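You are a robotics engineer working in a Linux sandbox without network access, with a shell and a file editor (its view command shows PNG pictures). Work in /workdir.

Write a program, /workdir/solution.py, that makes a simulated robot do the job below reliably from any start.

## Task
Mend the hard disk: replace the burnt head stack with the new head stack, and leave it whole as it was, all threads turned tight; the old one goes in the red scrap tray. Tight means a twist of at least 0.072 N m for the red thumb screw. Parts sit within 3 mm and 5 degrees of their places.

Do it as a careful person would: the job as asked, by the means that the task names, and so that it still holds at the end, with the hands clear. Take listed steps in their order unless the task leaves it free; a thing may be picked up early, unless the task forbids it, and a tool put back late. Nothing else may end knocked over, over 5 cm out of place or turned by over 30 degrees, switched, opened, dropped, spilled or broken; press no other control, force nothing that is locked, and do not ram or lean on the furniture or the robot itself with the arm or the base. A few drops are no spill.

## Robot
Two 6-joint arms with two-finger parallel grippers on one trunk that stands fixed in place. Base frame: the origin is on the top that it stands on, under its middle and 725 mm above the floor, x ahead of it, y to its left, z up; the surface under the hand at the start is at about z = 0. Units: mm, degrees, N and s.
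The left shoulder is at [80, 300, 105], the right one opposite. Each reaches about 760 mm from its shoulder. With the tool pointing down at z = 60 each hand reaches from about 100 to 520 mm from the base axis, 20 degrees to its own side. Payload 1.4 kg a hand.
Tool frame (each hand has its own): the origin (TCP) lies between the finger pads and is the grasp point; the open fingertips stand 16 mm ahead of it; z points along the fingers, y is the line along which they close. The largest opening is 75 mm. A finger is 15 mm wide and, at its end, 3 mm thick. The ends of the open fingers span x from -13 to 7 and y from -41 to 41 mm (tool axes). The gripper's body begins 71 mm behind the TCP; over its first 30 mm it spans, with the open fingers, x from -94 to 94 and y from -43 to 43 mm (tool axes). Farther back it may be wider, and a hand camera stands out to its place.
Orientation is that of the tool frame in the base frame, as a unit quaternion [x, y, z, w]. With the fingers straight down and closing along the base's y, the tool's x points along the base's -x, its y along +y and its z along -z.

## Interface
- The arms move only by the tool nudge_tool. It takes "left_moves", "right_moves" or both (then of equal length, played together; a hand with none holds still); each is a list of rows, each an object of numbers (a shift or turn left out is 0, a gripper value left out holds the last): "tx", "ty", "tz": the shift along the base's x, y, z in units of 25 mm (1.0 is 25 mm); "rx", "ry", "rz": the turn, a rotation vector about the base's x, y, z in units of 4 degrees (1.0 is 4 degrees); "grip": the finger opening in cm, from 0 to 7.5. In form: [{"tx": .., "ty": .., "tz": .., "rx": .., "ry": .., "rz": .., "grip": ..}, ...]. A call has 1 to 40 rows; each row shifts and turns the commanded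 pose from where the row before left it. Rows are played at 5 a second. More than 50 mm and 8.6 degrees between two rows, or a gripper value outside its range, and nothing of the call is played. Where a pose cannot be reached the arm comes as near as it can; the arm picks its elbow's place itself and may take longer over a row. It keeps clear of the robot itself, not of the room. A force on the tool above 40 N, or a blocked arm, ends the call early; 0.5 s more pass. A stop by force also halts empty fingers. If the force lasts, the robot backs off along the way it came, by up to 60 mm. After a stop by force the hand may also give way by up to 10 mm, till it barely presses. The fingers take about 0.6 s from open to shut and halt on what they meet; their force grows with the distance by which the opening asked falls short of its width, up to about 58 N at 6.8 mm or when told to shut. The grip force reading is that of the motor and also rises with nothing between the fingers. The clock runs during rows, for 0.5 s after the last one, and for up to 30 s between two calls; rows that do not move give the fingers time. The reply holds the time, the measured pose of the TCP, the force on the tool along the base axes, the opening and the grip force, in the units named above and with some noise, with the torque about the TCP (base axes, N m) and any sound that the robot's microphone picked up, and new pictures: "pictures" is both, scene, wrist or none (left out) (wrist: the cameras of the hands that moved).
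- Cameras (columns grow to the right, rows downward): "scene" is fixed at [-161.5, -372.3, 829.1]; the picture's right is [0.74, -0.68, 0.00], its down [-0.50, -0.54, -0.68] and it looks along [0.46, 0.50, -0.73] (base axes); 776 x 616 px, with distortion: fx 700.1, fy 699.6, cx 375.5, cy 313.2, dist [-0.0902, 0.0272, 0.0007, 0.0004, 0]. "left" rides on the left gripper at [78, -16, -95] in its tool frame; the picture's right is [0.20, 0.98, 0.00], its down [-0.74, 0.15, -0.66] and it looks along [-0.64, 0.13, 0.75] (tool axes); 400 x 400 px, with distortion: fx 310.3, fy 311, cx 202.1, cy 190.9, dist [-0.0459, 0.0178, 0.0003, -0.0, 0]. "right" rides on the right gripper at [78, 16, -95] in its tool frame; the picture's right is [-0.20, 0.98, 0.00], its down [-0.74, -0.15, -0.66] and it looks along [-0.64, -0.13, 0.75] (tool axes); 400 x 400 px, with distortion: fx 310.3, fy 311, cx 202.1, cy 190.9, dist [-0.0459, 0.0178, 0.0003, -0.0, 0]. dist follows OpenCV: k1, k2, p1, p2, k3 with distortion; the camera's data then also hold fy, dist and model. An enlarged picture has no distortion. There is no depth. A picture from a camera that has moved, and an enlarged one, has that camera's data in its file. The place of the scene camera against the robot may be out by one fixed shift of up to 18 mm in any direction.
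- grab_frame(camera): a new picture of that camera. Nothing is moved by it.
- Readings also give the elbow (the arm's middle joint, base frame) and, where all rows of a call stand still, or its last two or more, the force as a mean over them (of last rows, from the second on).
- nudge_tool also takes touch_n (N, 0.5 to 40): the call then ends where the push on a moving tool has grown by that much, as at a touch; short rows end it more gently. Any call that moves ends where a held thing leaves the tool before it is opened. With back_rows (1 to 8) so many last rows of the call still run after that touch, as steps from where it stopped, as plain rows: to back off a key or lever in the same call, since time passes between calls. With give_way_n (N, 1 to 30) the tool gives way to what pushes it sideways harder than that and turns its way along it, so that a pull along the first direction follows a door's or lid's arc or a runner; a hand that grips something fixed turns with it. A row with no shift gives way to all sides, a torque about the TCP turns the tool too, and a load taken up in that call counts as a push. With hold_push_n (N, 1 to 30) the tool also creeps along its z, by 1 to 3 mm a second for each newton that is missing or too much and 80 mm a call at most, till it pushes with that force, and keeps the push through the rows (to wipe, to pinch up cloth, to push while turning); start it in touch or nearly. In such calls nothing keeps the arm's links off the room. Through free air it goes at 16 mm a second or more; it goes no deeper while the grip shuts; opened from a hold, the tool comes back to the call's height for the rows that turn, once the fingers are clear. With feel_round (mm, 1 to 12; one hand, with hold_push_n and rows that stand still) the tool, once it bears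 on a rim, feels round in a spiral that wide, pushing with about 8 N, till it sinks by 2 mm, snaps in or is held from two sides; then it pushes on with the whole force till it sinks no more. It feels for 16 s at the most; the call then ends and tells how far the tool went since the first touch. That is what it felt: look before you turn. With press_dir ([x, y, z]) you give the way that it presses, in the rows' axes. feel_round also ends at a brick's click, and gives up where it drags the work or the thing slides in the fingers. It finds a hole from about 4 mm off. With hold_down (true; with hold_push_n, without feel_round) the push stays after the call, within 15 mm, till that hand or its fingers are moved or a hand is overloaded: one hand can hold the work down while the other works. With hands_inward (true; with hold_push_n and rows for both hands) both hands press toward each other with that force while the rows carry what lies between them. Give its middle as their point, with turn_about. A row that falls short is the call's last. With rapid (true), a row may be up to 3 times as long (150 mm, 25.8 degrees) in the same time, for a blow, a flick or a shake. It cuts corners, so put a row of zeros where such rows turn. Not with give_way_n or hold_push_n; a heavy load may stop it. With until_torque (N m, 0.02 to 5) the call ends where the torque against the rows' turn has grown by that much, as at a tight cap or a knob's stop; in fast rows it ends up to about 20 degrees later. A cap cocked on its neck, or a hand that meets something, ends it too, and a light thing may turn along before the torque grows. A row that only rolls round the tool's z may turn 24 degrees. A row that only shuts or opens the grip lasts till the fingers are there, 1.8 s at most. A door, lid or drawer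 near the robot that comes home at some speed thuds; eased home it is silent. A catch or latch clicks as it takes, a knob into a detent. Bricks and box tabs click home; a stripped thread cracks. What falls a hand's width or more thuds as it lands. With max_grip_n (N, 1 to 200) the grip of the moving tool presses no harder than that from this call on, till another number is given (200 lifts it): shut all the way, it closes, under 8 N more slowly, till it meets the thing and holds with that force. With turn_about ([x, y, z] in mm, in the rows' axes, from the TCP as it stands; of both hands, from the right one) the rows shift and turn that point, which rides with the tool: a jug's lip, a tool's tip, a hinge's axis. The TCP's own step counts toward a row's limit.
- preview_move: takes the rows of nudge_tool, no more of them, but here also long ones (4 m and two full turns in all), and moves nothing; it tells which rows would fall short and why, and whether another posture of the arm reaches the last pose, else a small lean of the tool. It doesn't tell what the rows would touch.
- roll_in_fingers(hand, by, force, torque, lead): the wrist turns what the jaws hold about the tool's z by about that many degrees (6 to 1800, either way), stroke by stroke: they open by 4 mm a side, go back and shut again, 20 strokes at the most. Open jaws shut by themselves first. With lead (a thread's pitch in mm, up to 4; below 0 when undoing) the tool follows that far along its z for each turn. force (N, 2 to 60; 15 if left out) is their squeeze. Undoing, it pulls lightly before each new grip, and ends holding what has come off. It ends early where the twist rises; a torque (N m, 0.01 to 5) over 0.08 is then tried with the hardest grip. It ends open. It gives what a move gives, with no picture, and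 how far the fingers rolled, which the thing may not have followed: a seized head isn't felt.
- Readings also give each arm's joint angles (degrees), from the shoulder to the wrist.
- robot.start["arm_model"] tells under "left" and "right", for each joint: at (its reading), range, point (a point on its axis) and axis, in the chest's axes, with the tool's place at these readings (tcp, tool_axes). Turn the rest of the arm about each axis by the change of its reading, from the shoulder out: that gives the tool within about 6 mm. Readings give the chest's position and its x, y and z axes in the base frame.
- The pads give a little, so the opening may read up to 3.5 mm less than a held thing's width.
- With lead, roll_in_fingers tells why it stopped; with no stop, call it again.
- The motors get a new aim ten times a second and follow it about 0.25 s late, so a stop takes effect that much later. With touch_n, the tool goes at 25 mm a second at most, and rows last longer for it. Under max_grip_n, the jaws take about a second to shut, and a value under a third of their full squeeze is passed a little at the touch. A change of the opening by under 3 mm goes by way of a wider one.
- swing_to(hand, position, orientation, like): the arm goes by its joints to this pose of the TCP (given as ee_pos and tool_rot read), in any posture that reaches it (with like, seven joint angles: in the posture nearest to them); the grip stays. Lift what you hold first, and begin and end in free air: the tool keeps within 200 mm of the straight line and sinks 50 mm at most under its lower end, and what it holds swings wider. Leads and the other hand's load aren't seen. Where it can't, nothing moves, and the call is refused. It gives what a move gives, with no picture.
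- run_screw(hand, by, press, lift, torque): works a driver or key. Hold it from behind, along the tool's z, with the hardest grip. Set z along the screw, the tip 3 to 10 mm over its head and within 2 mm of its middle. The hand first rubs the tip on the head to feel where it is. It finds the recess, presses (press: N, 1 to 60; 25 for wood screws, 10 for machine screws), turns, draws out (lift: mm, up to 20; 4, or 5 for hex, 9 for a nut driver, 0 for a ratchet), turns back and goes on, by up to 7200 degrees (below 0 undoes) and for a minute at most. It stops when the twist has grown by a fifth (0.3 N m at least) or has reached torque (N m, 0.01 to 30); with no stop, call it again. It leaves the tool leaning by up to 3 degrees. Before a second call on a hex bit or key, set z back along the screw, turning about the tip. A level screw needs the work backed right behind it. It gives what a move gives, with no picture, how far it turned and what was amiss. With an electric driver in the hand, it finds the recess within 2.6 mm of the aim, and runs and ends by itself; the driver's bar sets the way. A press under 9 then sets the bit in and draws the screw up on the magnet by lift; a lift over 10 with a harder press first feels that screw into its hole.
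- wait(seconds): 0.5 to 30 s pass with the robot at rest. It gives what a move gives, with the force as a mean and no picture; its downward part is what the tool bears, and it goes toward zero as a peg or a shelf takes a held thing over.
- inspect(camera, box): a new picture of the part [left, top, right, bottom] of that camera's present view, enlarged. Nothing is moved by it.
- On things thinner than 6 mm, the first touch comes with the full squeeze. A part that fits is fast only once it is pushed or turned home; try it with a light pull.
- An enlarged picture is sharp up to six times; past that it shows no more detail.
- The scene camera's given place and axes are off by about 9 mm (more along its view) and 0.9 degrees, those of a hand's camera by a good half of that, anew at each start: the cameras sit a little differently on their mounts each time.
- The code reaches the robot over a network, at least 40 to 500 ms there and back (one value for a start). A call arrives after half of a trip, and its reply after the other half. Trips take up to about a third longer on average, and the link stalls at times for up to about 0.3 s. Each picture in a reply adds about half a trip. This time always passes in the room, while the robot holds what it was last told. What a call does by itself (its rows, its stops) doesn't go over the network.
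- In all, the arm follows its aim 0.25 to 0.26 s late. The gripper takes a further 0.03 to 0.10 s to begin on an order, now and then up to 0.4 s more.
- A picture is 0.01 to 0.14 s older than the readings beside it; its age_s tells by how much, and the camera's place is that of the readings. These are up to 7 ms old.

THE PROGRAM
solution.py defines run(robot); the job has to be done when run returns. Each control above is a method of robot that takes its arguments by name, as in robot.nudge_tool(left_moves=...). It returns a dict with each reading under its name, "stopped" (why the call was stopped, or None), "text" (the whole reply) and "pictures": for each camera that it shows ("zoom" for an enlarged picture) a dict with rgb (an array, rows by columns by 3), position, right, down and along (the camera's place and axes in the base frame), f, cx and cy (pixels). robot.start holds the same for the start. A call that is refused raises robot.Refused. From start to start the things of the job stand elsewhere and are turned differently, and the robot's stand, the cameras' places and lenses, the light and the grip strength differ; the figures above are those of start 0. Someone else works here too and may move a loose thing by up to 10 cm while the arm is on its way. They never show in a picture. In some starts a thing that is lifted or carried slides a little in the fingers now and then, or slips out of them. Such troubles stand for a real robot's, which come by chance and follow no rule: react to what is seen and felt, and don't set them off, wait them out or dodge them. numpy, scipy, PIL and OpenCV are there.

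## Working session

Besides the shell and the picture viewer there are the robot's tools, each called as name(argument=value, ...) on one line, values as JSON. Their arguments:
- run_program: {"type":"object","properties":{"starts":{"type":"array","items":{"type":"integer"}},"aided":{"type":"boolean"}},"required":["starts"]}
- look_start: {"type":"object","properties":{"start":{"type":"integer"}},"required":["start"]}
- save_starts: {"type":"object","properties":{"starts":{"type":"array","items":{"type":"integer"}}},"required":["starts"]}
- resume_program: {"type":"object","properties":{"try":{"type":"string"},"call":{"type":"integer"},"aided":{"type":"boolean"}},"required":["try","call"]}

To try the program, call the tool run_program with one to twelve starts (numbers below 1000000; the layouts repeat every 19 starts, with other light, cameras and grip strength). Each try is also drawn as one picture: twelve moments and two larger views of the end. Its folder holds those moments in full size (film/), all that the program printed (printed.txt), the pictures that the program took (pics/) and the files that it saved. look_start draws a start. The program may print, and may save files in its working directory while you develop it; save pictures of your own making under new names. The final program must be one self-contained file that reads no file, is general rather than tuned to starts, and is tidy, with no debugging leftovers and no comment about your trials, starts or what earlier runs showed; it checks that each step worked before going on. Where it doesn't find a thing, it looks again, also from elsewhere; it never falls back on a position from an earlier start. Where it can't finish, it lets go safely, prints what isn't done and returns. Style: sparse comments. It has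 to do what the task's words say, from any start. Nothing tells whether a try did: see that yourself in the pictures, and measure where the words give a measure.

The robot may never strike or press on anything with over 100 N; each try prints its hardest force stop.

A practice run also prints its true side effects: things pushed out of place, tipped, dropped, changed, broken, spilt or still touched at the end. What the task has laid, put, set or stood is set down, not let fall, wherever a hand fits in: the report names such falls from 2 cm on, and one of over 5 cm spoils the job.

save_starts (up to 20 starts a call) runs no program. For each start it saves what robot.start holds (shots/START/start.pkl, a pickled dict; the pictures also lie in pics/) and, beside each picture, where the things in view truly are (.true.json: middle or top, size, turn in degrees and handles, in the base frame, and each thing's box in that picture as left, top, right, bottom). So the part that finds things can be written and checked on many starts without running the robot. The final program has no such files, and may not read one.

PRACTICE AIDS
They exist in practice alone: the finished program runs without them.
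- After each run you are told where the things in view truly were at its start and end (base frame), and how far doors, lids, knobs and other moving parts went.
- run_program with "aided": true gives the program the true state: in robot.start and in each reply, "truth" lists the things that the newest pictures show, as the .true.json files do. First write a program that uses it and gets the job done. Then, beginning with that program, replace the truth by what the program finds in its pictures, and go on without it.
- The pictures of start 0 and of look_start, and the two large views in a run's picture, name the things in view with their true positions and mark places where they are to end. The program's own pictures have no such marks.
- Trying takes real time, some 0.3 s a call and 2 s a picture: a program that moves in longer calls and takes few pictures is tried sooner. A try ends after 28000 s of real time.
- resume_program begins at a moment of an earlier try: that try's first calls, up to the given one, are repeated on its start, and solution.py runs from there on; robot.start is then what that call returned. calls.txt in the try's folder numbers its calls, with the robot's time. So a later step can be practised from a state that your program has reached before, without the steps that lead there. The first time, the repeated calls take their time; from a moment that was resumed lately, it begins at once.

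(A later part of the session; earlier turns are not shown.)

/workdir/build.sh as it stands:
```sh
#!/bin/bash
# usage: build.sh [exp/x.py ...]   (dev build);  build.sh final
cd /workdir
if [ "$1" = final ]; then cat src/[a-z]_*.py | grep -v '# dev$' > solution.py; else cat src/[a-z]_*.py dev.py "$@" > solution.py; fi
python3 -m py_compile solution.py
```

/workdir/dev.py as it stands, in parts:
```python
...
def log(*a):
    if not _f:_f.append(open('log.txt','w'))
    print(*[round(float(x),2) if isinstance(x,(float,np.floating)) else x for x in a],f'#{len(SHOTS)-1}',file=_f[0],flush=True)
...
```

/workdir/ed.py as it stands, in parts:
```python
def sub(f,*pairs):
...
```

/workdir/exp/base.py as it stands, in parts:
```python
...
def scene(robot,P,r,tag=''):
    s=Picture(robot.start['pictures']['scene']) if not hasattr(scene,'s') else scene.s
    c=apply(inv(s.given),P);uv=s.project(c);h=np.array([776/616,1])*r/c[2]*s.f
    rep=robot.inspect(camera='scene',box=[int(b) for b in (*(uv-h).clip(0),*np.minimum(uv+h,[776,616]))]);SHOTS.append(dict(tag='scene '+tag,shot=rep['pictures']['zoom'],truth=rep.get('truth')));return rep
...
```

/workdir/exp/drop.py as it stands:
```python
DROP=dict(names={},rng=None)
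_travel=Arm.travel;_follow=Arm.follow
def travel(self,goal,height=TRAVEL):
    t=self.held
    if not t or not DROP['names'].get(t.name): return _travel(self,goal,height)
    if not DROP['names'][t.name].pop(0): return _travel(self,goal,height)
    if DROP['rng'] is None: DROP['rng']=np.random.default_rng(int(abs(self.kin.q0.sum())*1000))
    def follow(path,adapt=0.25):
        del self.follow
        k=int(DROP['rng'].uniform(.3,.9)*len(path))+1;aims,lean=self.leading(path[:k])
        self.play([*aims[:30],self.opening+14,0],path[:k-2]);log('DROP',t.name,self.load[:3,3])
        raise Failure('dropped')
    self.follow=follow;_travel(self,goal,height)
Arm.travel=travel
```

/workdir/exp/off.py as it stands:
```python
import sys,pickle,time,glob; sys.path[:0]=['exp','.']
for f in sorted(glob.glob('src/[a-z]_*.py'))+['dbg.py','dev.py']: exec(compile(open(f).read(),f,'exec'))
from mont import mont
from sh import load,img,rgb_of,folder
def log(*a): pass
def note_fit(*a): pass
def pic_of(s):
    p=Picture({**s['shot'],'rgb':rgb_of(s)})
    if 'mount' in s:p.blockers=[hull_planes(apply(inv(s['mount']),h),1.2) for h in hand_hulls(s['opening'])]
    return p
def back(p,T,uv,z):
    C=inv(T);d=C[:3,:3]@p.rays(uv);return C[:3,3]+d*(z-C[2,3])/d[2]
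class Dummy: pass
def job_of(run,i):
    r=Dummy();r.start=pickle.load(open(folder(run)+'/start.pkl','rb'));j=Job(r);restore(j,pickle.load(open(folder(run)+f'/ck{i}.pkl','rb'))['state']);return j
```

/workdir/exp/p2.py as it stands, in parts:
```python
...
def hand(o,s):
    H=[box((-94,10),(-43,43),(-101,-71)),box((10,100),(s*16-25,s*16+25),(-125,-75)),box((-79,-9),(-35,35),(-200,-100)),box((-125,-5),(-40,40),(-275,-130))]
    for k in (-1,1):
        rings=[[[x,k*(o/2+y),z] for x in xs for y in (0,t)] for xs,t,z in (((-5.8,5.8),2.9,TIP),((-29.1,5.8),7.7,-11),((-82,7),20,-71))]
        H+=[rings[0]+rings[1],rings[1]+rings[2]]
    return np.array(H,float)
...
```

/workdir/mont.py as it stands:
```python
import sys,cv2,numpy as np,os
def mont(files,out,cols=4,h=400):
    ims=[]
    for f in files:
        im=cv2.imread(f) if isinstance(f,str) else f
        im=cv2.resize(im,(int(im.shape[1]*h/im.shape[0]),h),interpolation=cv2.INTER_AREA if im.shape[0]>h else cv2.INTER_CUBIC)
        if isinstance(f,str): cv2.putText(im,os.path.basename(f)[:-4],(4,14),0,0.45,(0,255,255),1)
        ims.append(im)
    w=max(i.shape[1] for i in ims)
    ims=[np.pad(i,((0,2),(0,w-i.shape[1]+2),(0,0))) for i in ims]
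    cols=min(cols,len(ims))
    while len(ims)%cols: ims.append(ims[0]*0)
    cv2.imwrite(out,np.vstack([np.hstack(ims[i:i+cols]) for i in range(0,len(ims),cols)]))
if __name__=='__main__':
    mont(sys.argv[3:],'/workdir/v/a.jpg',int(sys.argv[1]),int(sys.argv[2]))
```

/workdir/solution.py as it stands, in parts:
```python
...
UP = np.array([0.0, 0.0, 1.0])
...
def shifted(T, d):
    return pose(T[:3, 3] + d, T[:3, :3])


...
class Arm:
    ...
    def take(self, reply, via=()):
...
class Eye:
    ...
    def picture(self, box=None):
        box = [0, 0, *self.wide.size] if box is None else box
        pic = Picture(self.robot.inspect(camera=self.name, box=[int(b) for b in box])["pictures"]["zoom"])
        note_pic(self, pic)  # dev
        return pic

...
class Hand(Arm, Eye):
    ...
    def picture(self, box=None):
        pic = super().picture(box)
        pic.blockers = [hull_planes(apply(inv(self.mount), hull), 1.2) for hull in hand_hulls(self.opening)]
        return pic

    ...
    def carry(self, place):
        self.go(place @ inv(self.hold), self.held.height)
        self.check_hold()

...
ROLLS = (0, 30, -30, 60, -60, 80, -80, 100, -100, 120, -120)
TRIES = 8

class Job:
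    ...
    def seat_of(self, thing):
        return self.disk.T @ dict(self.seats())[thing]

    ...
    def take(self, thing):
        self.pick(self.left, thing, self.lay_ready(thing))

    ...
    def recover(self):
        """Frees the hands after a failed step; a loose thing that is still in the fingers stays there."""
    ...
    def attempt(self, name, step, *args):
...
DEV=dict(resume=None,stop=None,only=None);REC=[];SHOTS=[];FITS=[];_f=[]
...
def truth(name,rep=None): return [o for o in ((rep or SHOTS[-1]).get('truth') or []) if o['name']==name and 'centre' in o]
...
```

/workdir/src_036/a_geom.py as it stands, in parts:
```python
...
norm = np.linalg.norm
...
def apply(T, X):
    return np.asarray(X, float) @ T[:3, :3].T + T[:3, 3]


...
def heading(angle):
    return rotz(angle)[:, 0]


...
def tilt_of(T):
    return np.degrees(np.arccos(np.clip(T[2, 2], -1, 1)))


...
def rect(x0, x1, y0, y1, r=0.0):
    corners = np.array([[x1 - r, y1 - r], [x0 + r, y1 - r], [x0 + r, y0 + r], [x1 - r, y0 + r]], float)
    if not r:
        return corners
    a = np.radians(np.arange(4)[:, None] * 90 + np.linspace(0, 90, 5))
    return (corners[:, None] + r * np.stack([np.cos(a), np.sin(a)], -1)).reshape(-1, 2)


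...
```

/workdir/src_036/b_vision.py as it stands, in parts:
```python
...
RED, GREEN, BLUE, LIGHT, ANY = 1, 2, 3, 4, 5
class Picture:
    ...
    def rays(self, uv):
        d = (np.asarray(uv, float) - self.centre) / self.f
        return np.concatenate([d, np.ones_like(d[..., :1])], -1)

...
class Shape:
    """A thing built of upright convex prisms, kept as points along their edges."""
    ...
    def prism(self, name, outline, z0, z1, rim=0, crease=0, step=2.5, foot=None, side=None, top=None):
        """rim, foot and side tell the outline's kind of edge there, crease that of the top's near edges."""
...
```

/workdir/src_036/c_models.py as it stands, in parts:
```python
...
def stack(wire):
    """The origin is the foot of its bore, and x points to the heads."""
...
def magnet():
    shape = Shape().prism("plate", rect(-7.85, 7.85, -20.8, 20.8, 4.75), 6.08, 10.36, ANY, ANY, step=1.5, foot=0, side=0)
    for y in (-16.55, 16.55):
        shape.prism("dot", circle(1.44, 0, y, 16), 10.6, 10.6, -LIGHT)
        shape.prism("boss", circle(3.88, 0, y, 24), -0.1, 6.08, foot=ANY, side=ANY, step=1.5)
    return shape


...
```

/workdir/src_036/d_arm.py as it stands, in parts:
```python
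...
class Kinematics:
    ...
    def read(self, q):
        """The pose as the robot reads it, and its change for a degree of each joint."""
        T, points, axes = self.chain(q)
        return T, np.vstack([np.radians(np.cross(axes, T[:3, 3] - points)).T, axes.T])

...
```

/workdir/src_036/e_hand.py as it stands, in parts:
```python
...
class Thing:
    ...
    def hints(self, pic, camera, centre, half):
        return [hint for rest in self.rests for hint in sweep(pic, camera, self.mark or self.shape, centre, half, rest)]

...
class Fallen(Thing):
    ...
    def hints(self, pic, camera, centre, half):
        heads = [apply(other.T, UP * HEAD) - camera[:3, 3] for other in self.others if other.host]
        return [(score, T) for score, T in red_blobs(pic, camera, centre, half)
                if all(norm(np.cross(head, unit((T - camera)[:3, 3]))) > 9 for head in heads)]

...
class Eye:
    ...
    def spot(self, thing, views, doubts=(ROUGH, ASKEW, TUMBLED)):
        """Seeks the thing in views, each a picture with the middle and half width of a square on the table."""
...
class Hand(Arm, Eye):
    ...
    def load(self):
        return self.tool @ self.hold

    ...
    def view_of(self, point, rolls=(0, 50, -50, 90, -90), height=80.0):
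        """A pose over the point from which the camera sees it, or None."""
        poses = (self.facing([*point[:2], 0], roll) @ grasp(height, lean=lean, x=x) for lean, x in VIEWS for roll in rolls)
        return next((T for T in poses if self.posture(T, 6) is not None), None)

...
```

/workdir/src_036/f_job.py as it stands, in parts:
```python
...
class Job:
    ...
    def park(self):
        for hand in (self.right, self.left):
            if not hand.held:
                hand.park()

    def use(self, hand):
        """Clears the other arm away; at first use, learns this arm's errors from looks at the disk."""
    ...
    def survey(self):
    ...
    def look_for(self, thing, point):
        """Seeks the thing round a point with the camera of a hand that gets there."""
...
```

View /workdir/v/a.jpg

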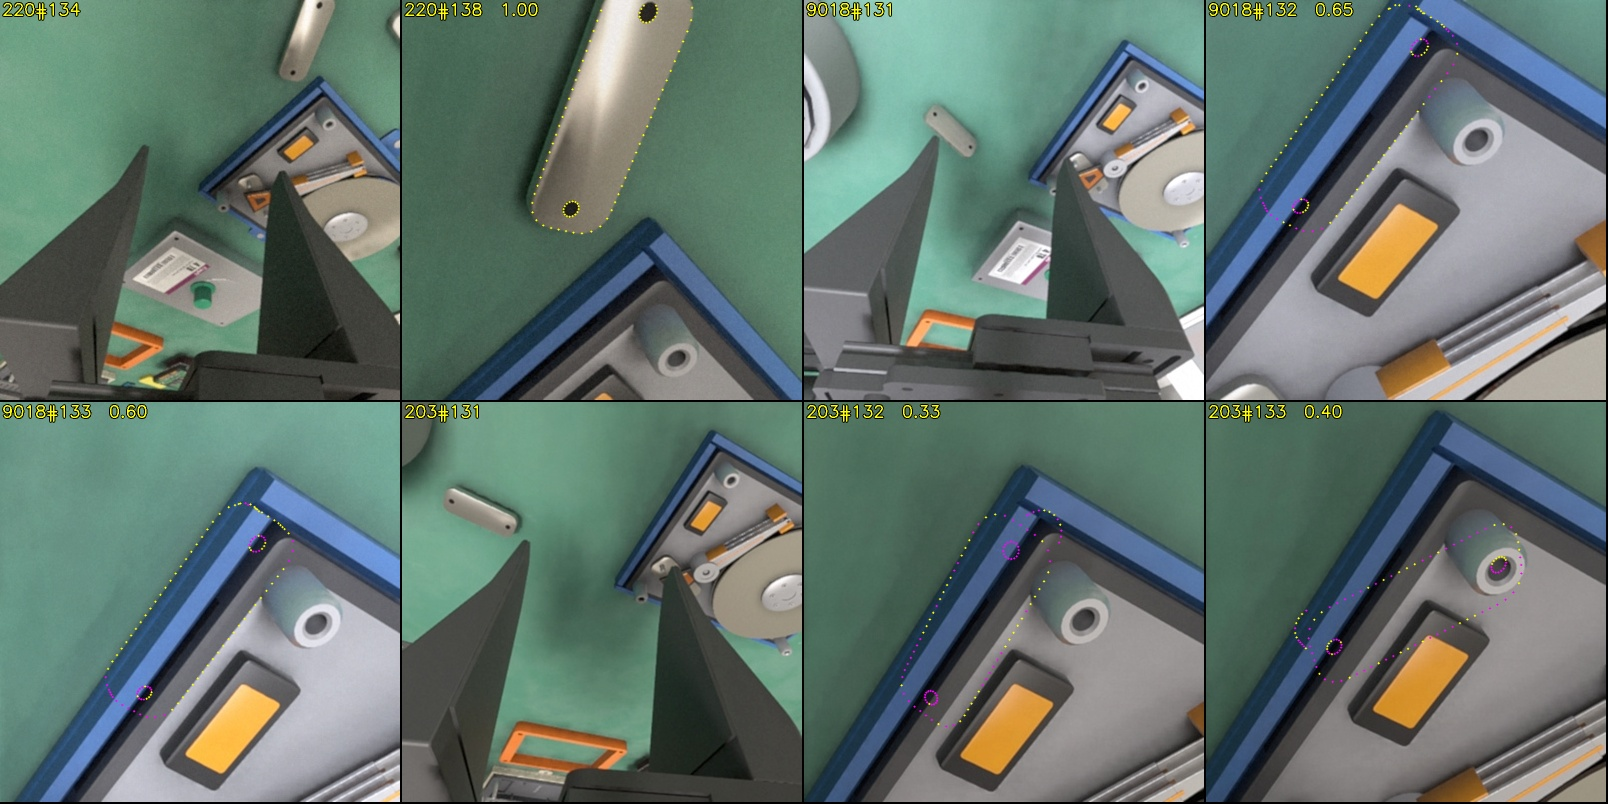

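```bash
cd /workdir && python3 - <<'E'
from ed import sub
sub('f_','''        self.disk.enough, self.lying.others = 0.42, self.screws
''','''        self.disk.enough, self.magnet.enough, self.lying.others = 0.42, 0.78, self.screws
''','''        self.new.mark =''','''        self.magnet.mark = Shape().prism("plate", PLATE, 5, 10.36, -GREEN, step=1.5)
        self.new.mark =''',
'''TRUNK[1:, 2] + 120''','''TRUNK[1:, 2] + 145''',
'''            view = hand.view_of(point)
            if view is not None:
                self.use(hand)''','''            view = hand.view_of(point, np.roll(VIEW_ROLLS, -(self.failures // 2)))
            if view is not None:
                self.use(hand)''',
('''        """Looks where the thing was, then from overhead''','''        for point in guesses():'''),
'''        """Looks where the thing was, then from overhead, then ever farther round. Gives the hand that sees it."""
        def guesses():
            last = (self.disk if thing.T is None else thing).middle
            if thing.T is not None:
                yield last
            self.park()
            if self.scene.spot(thing, self.scene.survey()):
                yield thing.middle
            tour = [apply(self.disk.T, [x, y, 0]) for x in range(-170, 171, 85) for y in range(-200, 301, 100)]
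            for point in sorted(tour, key=lambda point: norm(point - last)):
                if self.look_for(thing, point):
                    yield thing.middle

''')
sub('e_','''def view_of(self, point, rolls=(0, 50, -50, 90, -90), height''','''def view_of(self, point, rolls=VIEW_ROLLS, height''','''PROBES =''','''VIEW_ROLLS = 0, 50, -50, 90, -90
PROBES =''')
sub('c_','''prism("plate", rect(-7.85, 7.85, -20.8, 20.8, 4.75), 6.08''','''prism("plate", PLATE, 6.08''','''HOLDER_HOLES =''','''PLATE = rect(-7.85, 7.85, -20.8, 20.8, 4.75)
HOLDER_HOLES =''')
E
cat ed.py; sed -n '/def find(self/,/raise Failure/p' src/f_job.py
cat > /tmp/a.py <<'E'
exec(open('exp/off.py').read())
for run,idx in (('36.220',[134]),('29.9018',[131,137,138,139]),('31.203',[131]),('36.223',[123,161,162,163,172,178,185])):
    j=job_of(run,11);S=load(run)['shots']
    for i in idx:
        s=S[i];p=pic_of(s);c=s['cam'];d=c[:3,:3]@p.rays(p.size*([.5,.5] if s['side']=='scene' else [.5,.25]));pt=c[:3,3]-d*c[2,3]/d[2]
        views=[(pt,120)] if s['side']=='scene' else [(pt+60*heading(a),45) for a in range(45,360,90)]
        f=sorted([h for v in views for h in j.magnet.hints(p,c,*v)],key=lambda f:-f[0])
        print(run,i,s['side'],[(round(float(a),2),T[:2,3].round().tolist(),round(tilt_of(T))) for a,T in f[:5]])
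E
python3 /tmp/a.py
```

```text
def sub(f,*pairs):
    p='/workdir/src/'+f if not f.startswith('/') else f
    import glob;p=glob.glob(p+'*')[0];s=open(p).read()
    for a,b in zip(pairs[::2],pairs[1::2]):
        if isinstance(a,tuple):
            i=s.index(a[0]);j=s.index(a[1],i+1) if a[1] else len(s);s=s[:i]+b+s[j:]
        else:
            assert s.count(a)==1,(s.count(a),a);s=s.replace(a,b)
    open(p,'w').write(s)
    def find(self, thing):
        """Looks where the thing was, then from overhead, then ever farther round. Gives the hand that sees it."""
        def guesses():
            last = (self.disk if thing.T is None else thing).middle
            if thing.T is not None:
                yield last
            self.park()
            if self.scene.spot(thing, self.scene.survey()):
                yield thing.middle
            tour = [apply(self.disk.T, [x, y, 0]) for x in range(-170, 171, 85) for y in range(-200, 301, 100)]
            for point in sorted(tour, key=lambda point: norm(point - last)):
                if self.look_for(thing, point):
                    yield thing.middle

        for point in guesses():
            hand = self.look_for(thing, point)
            if hand:
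                return hand
        raise Failure(f"the {thing.name} is not found")
36.220 134 left [(0.74, [269.0, -8.0], 57), (0.74, [209.0, 105.0], 0), (0.73, [215.0, 108.0], 57), (0.73, [230.0, 7.0], 57), (0.71, [230.0, 26.0], 57)]
29.9018 131 left [(0.83, [181.0, 17.0], 57), (0.79, [179.0, 88.0], 57), (0.75, [181.0, 24.0], 57), (0.73, [181.0, 31.0], 57), (0.71, [180.0, 55.0], 57)]
29.9018 137 scene [(0.84, [181.0, 25.0], 57), (0.81, [181.0, 15.0], 57), (0.79, [181.0, 35.0], 57), (0.59, [253.0, -11.0], 0), (0.57, [320.0, 1.0], 0)]
29.9018 138 scene [(0.86, [179.0, 88.0], 57), (0.83, [180.0, 26.0], 57), (0.8, [180.0, 51.0], 57), (0.57, [190.0, 89.0], 0), (0.55, [252.0, -11.0], 0)]
29.9018 139 scene [(0.31, [81.0, 272.0], 57), (0.31, [84.0, 220.0], 0), (0.31, [84.0, 271.0], 0), (0.3, [81.0, 223.0], 57), (0.3, [203.0, 277.0], 57)]
31.203 131 left [(0.86, [173.0, -31.0], 57), (0.84, [172.0, 37.0], 57), (0.81, [173.0, -5.0], 57), (0.79, [173.0, -12.0], 57), (0.78, [172.0, 8.0], 57)]
36.223 123 left [(0.8, [238.0, 37.0], 57), (0.74, [181.0, 52.0], 57), (0.73, [180.0, 122.0], 57), (0.71, [181.0, 75.0], 57), (0.7, [180.0, 104.0], 57)]
36.223 161 scene [(0.85, [325.0, -65.0], 57), (0.76, [325.0, -45.0], 57), (0.74, [325.0, -58.0], 57), (0.56, [323.0, 37.0], 0), (0.51, [301.0, -99.0], 0)]
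36.223 162 scene [(0.68, [291.0, 30.0], 57), (0.64, [284.0, 30.0], 57), (0.63, [194.0, 123.0], 57), (0.58, [189.0, 47.0], 0), (0.57, [187.0, 121.0], 0)]
36.223 163 scene [(0.76, [300.0, 232.0], 0), (0.75, [300.0, 266.0], 0), (0.74, [300.0, 298.0], 0), (0.73, [307.0, 209.0], 57), (0.71, [308.0, 271.0], 57)]
36.223 172 left [(0.67, [299.0, 258.0], 0), (0.64, [299.0, 290.0], 0), (0.63, [306.0, 258.0], 57), (0.6, [338.0, 239.0], 57), (0.6, [299.0, 249.0], 0)]
36.223 178 left [(0.89, [458.0, 264.0], 57), (0.84, [451.0, 263.0], 0), (0.78, [458.0, 255.0], 57), (0.76, [458.0, 241.0], 57), (0.75, [439.0, 306.0], 0)]
36.223 185 left [(0.86, [440.0, 298.0], 57), (0.86, [442.0, 202.0], 57), (0.85, [431.0, 309.0], 57), (0.84, [441.0, 253.0], 57), (0.83, [441.0, 217.0], 57)]
```

```bash
cd /workdir && python3 - <<'E'
from ed import sub
sub('b_','RED, GREEN, BLUE, LIGHT, ANY = 1, 2, 3, 4, 5','RED, GREEN, BLUE, LIGHT, ANY, MAT = 1, 2, 3, 4, 5, 6',
('        light = np.log(total)','\n    def project'),'''        light, green = np.log(total) / 0.25, (g - np.maximum(r, b)) / total / 0.05
        self.features = np.stack([np.maximum((r - g) / total / 0.1, 0.4), green, (b - g) / total / 0.1, light, light, green.clip(0)])
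''')
sub('f_','PLATE, 5, 10.36, -GREEN','PLATE, 5, 10.36, -MAT')
E
python3 /tmp/a.py
```

```text
36.220 134 left [(0.72, [209.0, 105.0], 0), (0.71, [215.0, 107.0], 57), (0.5, [211.0, 114.0], 57), (0.48, [238.0, 6.0], 0), (0.48, [251.0, 92.0], 0)]
29.9018 131 left [(0.29, [187.0, 89.0], 0), (0.29, [118.0, 9.0], 0), (0.29, [201.0, 112.0], 57), (0.29, [115.0, 3.0], 57), (0.28, [194.0, 89.0], 57)]
29.9018 137 scene [(0.35, [115.0, 2.0], 57), (0.31, [104.0, 7.0], 57), (0.29, [123.0, -1.0], 57), (0.26, [202.0, -1.0], 0), (0.26, [321.0, 1.0], 0)]
29.9018 138 scene [(0.3, [178.0, 13.0], 57), (0.3, [188.0, 90.0], 0), (0.28, [203.0, 7.0], 57), (0.27, [194.0, 91.0], 57), (0.27, [189.0, 12.0], 0)]
29.9018 139 scene [(0.3, [203.0, 277.0], 57), (0.3, [81.0, 272.0], 57), (0.29, [222.0, 264.0], 57), (0.29, [202.0, 280.0], 0), (0.29, [84.0, 284.0], 0)]
31.203 131 left [(0.63, [79.0, -41.0], 0), (0.55, [79.0, -48.0], 57), (0.49, [181.0, 38.0], 0), (0.48, [170.0, 37.0], 57), (0.48, [194.0, 60.0], 57)]
36.223 123 left [(0.51, [188.0, 124.0], 0), (0.5, [195.0, 124.0], 57), (0.5, [190.0, 49.0], 0), (0.49, [202.0, 146.0], 57), (0.47, [201.0, 137.0], 0)]
36.223 161 scene [(0.49, [423.0, -83.0], 57), (0.49, [300.0, -13.0], 57), (0.48, [322.0, 36.0], 0), (0.48, [401.0, -109.0], 57), (0.47, [417.0, -84.0], 0)]
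36.223 162 scene [(0.5, [59.0, 56.0], 57), (0.48, [194.0, 123.0], 57), (0.48, [225.0, 206.0], 57), (0.48, [188.0, 123.0], 0), (0.48, [225.0, 199.0], 0)]
36.223 163 scene [(0.64, [85.0, 171.0], 57), (0.53, [292.0, 317.0], 0), (0.52, [201.0, 319.0], 57), (0.51, [188.0, 123.0], 0), (0.5, [194.0, 123.0], 57)]
36.223 172 left [(0.5, [222.0, 302.0], 57), (0.5, [226.0, 303.0], 0), (0.5, [338.0, 257.0], 57), (0.49, [338.0, 245.0], 57), (0.47, [322.0, 410.0], 0)]
36.223 178 left [(0.5, [455.0, 406.0], 0), (0.49, [465.0, 342.0], 57), (0.49, [450.0, 396.0], 57), (0.48, [438.0, 309.0], 0), (0.47, [366.0, 316.0], 57)]
36.223 185 left [(0.5, [442.0, 200.0], 57), (0.5, [441.0, 298.0], 57), (0.49, [430.0, 309.0], 57), (0.49, [480.0, 340.0], 57), (0.45, [479.0, 328.0], 57)]
```

```bash
cd /workdir && python3 - <<'E'
from ed import sub
sub('b_',('        light, green = np.log(total)','\n    def project'),'''        light, red = np.log(total) / 0.25, (r - g) / total / 0.1
        self.features = np.stack([red.clip(0.4), (g - np.maximum(r, b)) / total / 0.05, (b - g) / total / 0.1,
                                  light, light, (-1.3 * red).clip(-0.2)])
''')
sub('f_','PLATE, 5, 10.36, -MAT','PLATE, 8, 10.36, -MAT')
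E
python3 /tmp/a.py
```

```text
36.220 134 left [(0.83, [209.0, 104.0], 0), (0.65, [216.0, 108.0], 57), (0.58, [213.0, 97.0], 0), (0.55, [205.0, 111.0], 0), (0.53, [220.0, 101.0], 57)]
29.9018 131 left [(0.87, [114.0, 1.0], 57), (0.85, [117.0, 9.0], 0), (0.51, [110.0, 12.0], 0), (0.51, [121.0, -2.0], 57), (0.5, [124.0, 5.0], 0)]
29.9018 137 scene [(0.64, [114.0, 2.0], 0), (0.57, [117.0, 9.0], 57), (0.51, [186.0, 28.0], 57), (0.49, [113.0, 2.0], 57), (0.41, [220.0, -131.0], 0)]
29.9018 138 scene [(0.72, [113.0, 1.0], 57), (0.62, [114.0, 2.0], 0), (0.49, [186.0, 28.0], 57), (0.49, [106.0, 4.0], 57), (0.43, [226.0, 168.0], 0)]
29.9018 139 scene [(0.5, [202.0, 277.0], 57), (0.49, [224.0, 266.0], 0), (0.49, [212.0, 280.0], 0), (0.48, [201.0, 285.0], 57), (0.48, [222.0, 264.0], 57)]
31.203 131 left [(0.94, [79.0, -39.0], 0), (0.87, [79.0, -47.0], 57), (0.55, [72.0, -39.0], 0), (0.55, [87.0, -40.0], 0), (0.49, [177.0, 32.0], 57)]
36.223 123 left [(0.51, [142.0, 29.0], 57), (0.46, [137.0, 32.0], 0), (0.45, [203.0, 179.0], 57), (0.45, [137.0, 21.0], 0), (0.45, [136.0, 14.0], 0)]
36.223 161 scene [(0.46, [216.0, 33.0], 57), (0.46, [241.0, 33.0], 57), (0.46, [224.0, 33.0], 57), (0.44, [417.0, -85.0], 0), (0.44, [296.0, -13.0], 0)]
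36.223 162 scene [(0.6, [90.0, 173.0], 0), (0.51, [215.0, 33.0], 57), (0.48, [59.0, 56.0], 57), (0.48, [290.0, 36.0], 57), (0.45, [60.0, 52.0], 0)]
36.223 163 scene [(0.6, [89.0, 174.0], 0), (0.47, [204.0, 311.0], 57), (0.47, [82.0, 211.0], 57), (0.47, [200.0, 319.0], 57), (0.45, [201.0, 313.0], 0)]
36.223 172 left [(0.53, [334.0, 246.0], 57), (0.53, [334.0, 257.0], 57), (0.51, [317.0, 396.0], 57), (0.5, [223.0, 302.0], 57), (0.5, [226.0, 303.0], 0)]
36.223 178 left [(0.56, [449.0, 393.0], 57), (0.5, [450.0, 402.0], 57), (0.5, [451.0, 404.0], 0), (0.5, [438.0, 304.0], 57), (0.49, [366.0, 302.0], 57)]
36.223 185 left [(0.51, [442.0, 298.0], 57), (0.51, [430.0, 309.0], 57), (0.51, [442.0, 200.0], 57), (0.49, [476.0, 339.0], 57), (0.48, [475.0, 176.0], 57)]
```

```bash
cd /workdir && grep -H "stopped" runs/0[23]*/log.txt | grep -v torque | cut -c1-200 | head; cat st.py; cat > /tmp/b.py <<'E'
import glob,re,numpy as np
for f in sorted(glob.glob('runs/029_*/log.txt')+glob.glob('runs/031_*/log.txt')+glob.glob('runs/036_*/log.txt')+glob.glob('runs/028_*/log.txt')):
    out=[]
    for l in open(f):
        if l.startswith('STEP'):s=l.split()[1]
        m=re.match(r'  hold (.*?) ([01]\.\d+) \d+ \[(.*)\]',l)
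        if m:
            v=np.array(m[3].split(),float)
            if np.linalg.norm(v[:3])>1.6 or np.linalg.norm(v[3:])>4: out.append((s,m[1],m[2],v.round(1).tolist()))
    if out:print(f[5:-8],out[:3])
E
python3 /tmp/b.py | cut -c1-260
```

```text
runs/024_start11/log.txt:   *** stopped stopped in row 10 (left hand): the held thing left the tool; the commanded pose is now the measured one #107
runs/024_start11/log.txt:FAIL take out screw 4 stopped in row 10 (left hand): the held thing left the tool; the commanded pose is now the measured one #107
runs/024_start11/log.txt:   *** stopped stopped in row 12 (left hand): the held thing left the tool; the commanded pose is now the measured one #110
runs/024_start11/log.txt:FAIL take out screw 4 stopped in row 12 (left hand): the held thing left the tool; the commanded pose is now the measured one #110
runs/029_start10004/log.txt:   *** stopped stopped in row 12 (left hand): the held thing left the tool; the commanded pose is now the measured one #173
runs/029_start10004/log.txt:FAIL fit and tighten screw 2 stopped in row 12 (left hand): the held thing left the tool; the commanded pose is now the measured one #173
runs/029_start10004/log.txt:   *** stopped stopped in row 11 (left hand): the held thing left the tool; the commanded pose is now the measured one #176
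runs/029_start10004/log.txt:FAIL fit and tighten screw 2 stopped in row 11 (left hand): the held thing left the tool; the commanded pose is now the measured one #176
runs/029_start10004/log.txt:   *** stopped stopped in row 11 (left hand): the held thing left the tool; the commanded pose is now the measured one #179
runs/029_start10004/log.txt:FAIL fit and tighten screw 2 stopped in row 11 (left hand): the held thing left the tool; the commanded pose is now the measured one #179
import sys,glob,re,pickle
for d in sorted(glob.glob(f'/workdir/runs/{int(sys.argv[1]):03d}_*')):
    L=open(d+'/log.txt').read().split('STEP ')[1:];out=[]
    for s in L:
        k=s.split()[0];p=s.count(' peck ');h=s.count('host lifted');t=s.count(' twist ');f=s.count('FAIL')
        if p>1 or h>1 or t>1 or f: out.append(f"{k}:"+(f"p{p}" if p>1 else '')+(f"h{h}" if h>1 else '')+(f"t{t}" if t>1 else '')+(f"F{f}" if f else ''))
    T=open(d+'/log.txt').read()
    hold=max((max(abs(float(x)) for x in m.split()[:3]) for m in re.findall(r'  hold .*?\[(.*?)\]',T)),default=0)
    sq=sorted(float(x) for x in re.findall(r'sight left ([\d.]+)',T))[:3]
    print(d.split('_start')[1],' '.join(out),'| hold',hold,'sight',sq,set(re.findall(r'heard: (\w+)',T)))
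028_start115 [('5', 'screw 3', '0.79', [-2.3, -0.3, -0.5, -0.3, 6.4, -0.0]), ('5', 'screw 3', '0.85', [2.4, 0.3, 1.0, 0.2, -6.5, -0.0])]
028_start21 [('9', 'burnt head stack', '0.8', [1.2, 0.3, -1.1, -0.4, 0.2, -0.1]), ('14', 'screw 2', '0.82', [-1.4, 0.8, 1.5, 2.2, 0.4, -0.2])]
036_start215 [('4', 'screw 2', '0.87', [-1.4, -0.9, 0.2, -0.1, 0.2, 0.0])]
036_start221 [('6', 'screw 4', '0.87', [-0.8, 1.9, -0.1, -0.0, -0.1, 0.1])]
```

```bash
cd /workdir && grep -H "^FAIL" runs/02[4-9]*/log.txt runs/03[016]*/log.txt | sed 's/log.txt:FAIL//; s/#.*//; s/in row [0-9]*//; s/; the comm.*//' | uniq -c | cut -c1-150; cat exp/t_slip.py
```

```text
      2 runs/024_start0/ take out screw 4 the screw 4 is not seen 
      1 runs/024_start11/ take out screw 3 the screw 3 does not go into its place 
      2 runs/024_start11/ take out screw 4 stopped  (left hand): the held thing left the tool
      2 runs/024_start17/ lay the new head stack ready no hand gets at the new head stack 
      2 runs/024_start2/ take out screw 2 the disk is not seen 
      2 runs/024_start3/ take out screw 4 the screw 4 does not go into its place 
      1 runs/024_start8/ lay the new head stack ready a pose is out of reach 
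      1 runs/024_start8/ lay the new head stack ready the new head stack is not seen where it was 
      3 runs/025_start26/ find the disk the disk is not found 
      3 runs/025_start27/ lay the new head stack ready the arm fell short 
      3 runs/025_start27/ set down what is held the arm fell short 
      1 runs/028_start101/ fit and tighten screw 3 the arm fell short 
      3 runs/028_start106/ fit the magnet no hand can move the magnet to a free spot 
      3 runs/028_start115/ fit the magnet no hand can move the magnet to a free spot 
      3 runs/028_start117/ fit the magnet no hand can move the magnet to a free spot 
      3 runs/028_start13/ put the burnt head stack in the tray a pose is out of reach 
      1 runs/028_start21/ fit and tighten screw 3 the arm fell short 
      1 runs/028_start26/ fit and tighten screw 2 the arm fell short 
      2 runs/028_start26/ fit and tighten screw 4 the arm fell short 
      3 runs/028_start27/ fit the magnet no hand can move the magnet to a free spot 
      3 runs/029_start10004/ fit and tighten screw 2 stopped  (left hand): the held thing left the tool
      3 runs/029_start2018/ fit the magnet no hand can move the magnet to a free spot 
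      3 runs/029_start3045/ fit the magnet no hand can move the magnet to a free spot 
      1 runs/029_start4056/ take off the cover stopped  (left hand): the held thing left the tool
      3 runs/029_start4056/ fit the magnet no hand can move the magnet to a free spot 
      1 runs/029_start5012/ fit and tighten screw 1 stopped  (left hand): the held thing left the tool
      3 runs/029_start6058/ fit the magnet no hand can move the magnet to a free spot 
      3 runs/029_start8011/ fit the magnet no hand can move the magnet to a free spot 
      1 runs/029_start9018/ fit the magnet the magnet is not seen where it was 
      1 runs/031_start203/ fit the magnet the magnet is not seen where it was 
      4 runs/031_start203/ fit the magnet no hand can move the magnet to a free spot 
      1 runs/031_start205/ lay the new head stack ready the new head stack is not seen where it was 
      5 runs/031_start210/ take out screw 2 a pose is out of reach 
      1 runs/036_start220/ fit the magnet the magnet is not seen where it was 
      1 runs/036_start223/ fit the magnet the magnet is not seen where it was 
      5 runs/036_start223/ fit the magnet no hand can move the magnet to a free spot 
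      2 runs/036_start223/ fit the magnet the magnet is not seen where it was 
import sys,glob,pickle,re,numpy as np
np.set_printoptions(precision=1,suppress=True)
for d in sorted(glob.glob('runs/%03d_*'%int(sys.argv[1]))):
    try: R=pickle.load(open(d+'/rec.pkl','rb'))['rec']
    except Exception: continue
    for i,(k,kw,o) in enumerate(R):
        if o.get('stopped') and 'torque' not in o['stopped']:
            rows=kw.get('left_moves') or kw.get('right_moves') or []
            prev=next(p[2] for p in R[i-1::-1] if 'left_opening' in p[2])
            print(d[5:],'call',i+1,len(rows),'rows',[(j+1,r['grip']) for j,r in enumerate(rows) if 'grip' in r],kw.get('max_grip_n'),prev['left_ee_pos'],prev['left_opening'],'->',o['left_ee_pos'],o['left_opening'],o['left_grasp_force'])
            print('    ',[l[:200] for l in o['text'].split('\n') if not re.match('(left|right|chest)',l)])
```

```bash
cd /workdir && grep "STEP 10" runs/036_start2{13,19}/log.txt; cat > exp/r_drop3.py <<'E'
DEV.update(resume=('036_start213',10))
def main(job):
    for k in range(6):
        t=(job.magnet,job.new)[k%2];n=('top magnet','new head stack')[k%2]
        def drop():
            job.take(t);DROP['names']={t.name:[1]}
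            try: job.left.carry(shifted(job.seat_of(t),UP*25))
            except Failure: job.recover()
        log('STEP',20+k,t.name)
        if not job.attempt('drop',drop): break
        job.park();job.scene.picture();log('TRUTH',truth(n))
        if not job.attempt('ready',job.lay_ready,t): break
E
./build.sh exp/drop.py exp/r_drop3.py; sed -i 's/^TRIES = 8/TRIES = 4/' solution.py
```

```text
runs/036_start213/log.txt:STEP 10 fit the new head stack calls 404 clock None #116
runs/036_start219/log.txt:STEP 10 fit the new head stack calls 406 clock None #116
```

resume_program(try="036_start213", call=404, aided=true)

```text
start 213: the program ran to its end; ended at 1734 s after 884 calls; force stops 0; side effects: none; picture: runs/037_start213/film.png
truly, at the start (base frame, mm): new head stack middle [121.0, 87.0, 7.0], turned -134.0 degrees; hard disk cover middle [310.0, 50.0, 32.0], turned -90.0 degrees; red thumb screw middle [244.0, 94.0, 34.0], turned -90.0 degrees; red thumb screw middle [376.0, 93.0, 34.0], turned -90.0 degrees; red thumb screw middle [244.0, 7.0, 34.0], turned -90.0 degrees; red thumb screw middle [376.0, 6.0, 34.0], turned -90.0 degrees; red scrap tray top [445.0, 210.0, 4.0], turned -90.0 degrees; slim laptop drive middle [465.0, -300.0, 23.0], turned -90.0 degrees; red scrap tray middle [445.0, 210.0, 12.0], turned -90.0 degrees; screw holder middle [340.0, 215.0, 6.0], turned -90.0 degrees; orange sealing frame middle [302.0, -305.0, 7.0], turned -88.0 degrees; yellow shock pad middle [460.0, -395.0, 3.0], turned -96.0 degrees; head stack stand middle [258.0, 215.0, 12.0], turned -90.0 degrees; bridge board middle [440.0, -470.0, 8.0], turned -85.0 degrees; rugged case shell middle [310.0, -470.0, 23.0], turned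 -90.0 degrees; hard disk body middle [310.0, 50.0, 17.0], turned -90.0 degrees
truly, at the end (base frame, mm): new head stack middle [197.0, 134.0, 7.0], turned -90.0 degrees; hard disk cover middle [302.0, -88.0, 18.0], turned -90.0 degrees; top magnet middle [207.0, 4.0, 5.0], turned 0.0 degrees; red thumb screw middle [338.0, 262.0, 15.0], turned 58.0 degrees; burnt head stack middle [443.0, 208.0, 11.0], turned -69.0 degrees; red scrap tray top [445.0, 210.0, 4.0], turned -90.0 degrees; rugged case shell middle [310.0, -470.0, 23.0], turned -90.0 degrees; rugged case lid middle [302.0, -635.0, 6.0], turned -92.0 degrees; bridge board middle [440.0, -470.0, 8.0], turned -85.0 degrees; orange sealing frame middle [302.0, -305.0, 7.0], turned -88.0 degrees; hard disk body middle [310.0, 50.0, 17.0], turned -90.0 degrees; slim laptop drive middle [465.0, -300.0, 23.0], turned -90.0 degrees; portable drive leaflet middle [634.0, -470.0, 133.0], turned -90.0 degrees; screw holder middle [338.0, 215.0, 6.0], turned -90.0 degrees
Trouble in the step 'ready': the magnet is not found.
Trouble in the step 'ready': the magnet is not found.
Trouble in the step 'ready': the magnet is not found.
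Trouble in the step 'ready': the magnet is not found.
```

```bash
cd /workdir; grep -E "STEP|DROP|TRUTH|FAIL|ways|place|close|heard" runs/037_start213/log.txt | cut -c1-200; grep -A14 TRUTH runs/037_start213/log.txt | tail -16 | cut -c1-200
```

```text
STEP 20 magnet #-1
 close magnet 41.5 40.8 49.9 [ 0.95  1.   10.16] #3
DROP magnet [225.43  44.79  47.23] #4
TRUTH [{'name': 'top magnet', 'centre': [207.0, 4.0, 5.0], 'size': [26.0, 41.0, 11.0], 'yaw': 0.0, 'tilt': 180, 'foot_top_z': [0.0, 11.0]}] #5
FAIL ready the magnet is not found #183
FAIL ready the magnet is not found #364
FAIL ready the magnet is not found #540
FAIL ready the magnet is not found #716
TRUTH [{'name': 'top magnet', 'centre': [207.0, 4.0, 5.0], 'size': [26.0, 41.0, 11.0], 'yaw': 0.0, 'tilt': 180, 'foot_top_z': [0.0, 11.0]}] #5
  measure left magnet 0.2 26 [  0.54 -12.69  14.16  27.73 -21.6    7.85] #6
  spot magnet [(0.77, [203.0, 21.0]), (0.56, [210.0, 22.0]), (0.55, [200.0, 28.0]), (0.49, [207.0, 14.0]), (0.48, [231.0, 94.0])] #7
  measure left magnet 0.74 37 [  2.07  -8.23 -10.11  11.48  -1.5    2.07] #8
  spot magnet [(0.9, [202.0, 15.0]), (0.82, [210.0, 18.0]), (0.58, [192.0, 130.0]), (0.55, [207.0, 150.0]), (0.54, [200.0, 22.0])] #14
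  measure scene magnet 0.61 68 [ 0.16 -0.45 -0.85  0.08  0.13  0.6 ] #15
  measure scene magnet 0.56 67 [-1.04  0.79 -1.93  0.13 10.48  0.74] #16
  spot magnet [(0.75, [203.0, 21.0]), (0.57, [200.0, 28.0]), (0.51, [205.0, 13.0]), (0.5, [201.0, 127.0]), (0.49, [154.0, 6.0])] #17
  measure left magnet 0.6 49 [-2.52 -4.52 -8.26 12.94 27.24  8.53] #18
  measure left magnet 0.7 52 [  0.46 -12.08  -7.26  -0.39   1.47  -4.52] #19
  spot magnet [(0.93, [203.0, 20.0]), (0.62, [198.0, 16.0]), (0.6, [200.0, 28.0]), (0.59, [205.0, 13.0]), (0.51, [228.0, 36.0])] #20
  measure left magnet 0.63 68 [-0.44 -6.61 -6.08 -0.98  0.32  0.37] #21
  spot magnet [(0.97, [202.0, 18.0]), (0.85, [209.0, 21.0]), (0.58, [204.0, 11.0]), (0.57, [199.0, 26.0]), (0.48, [152.0, -95.0])] #22
  measure left magnet 0.6 63 [-2.15 -1.11 -0.75 -1.23 -0.74  0.32] #23
  measure left magnet 0.62 66 [ 1.01  0.39  2.   -1.74 -5.27 -0.26] #24
```

```bash
cd /workdir && python3 sh.py 4 480 37.213 15p 18p 21p 23p
```

```text
(no output)
```

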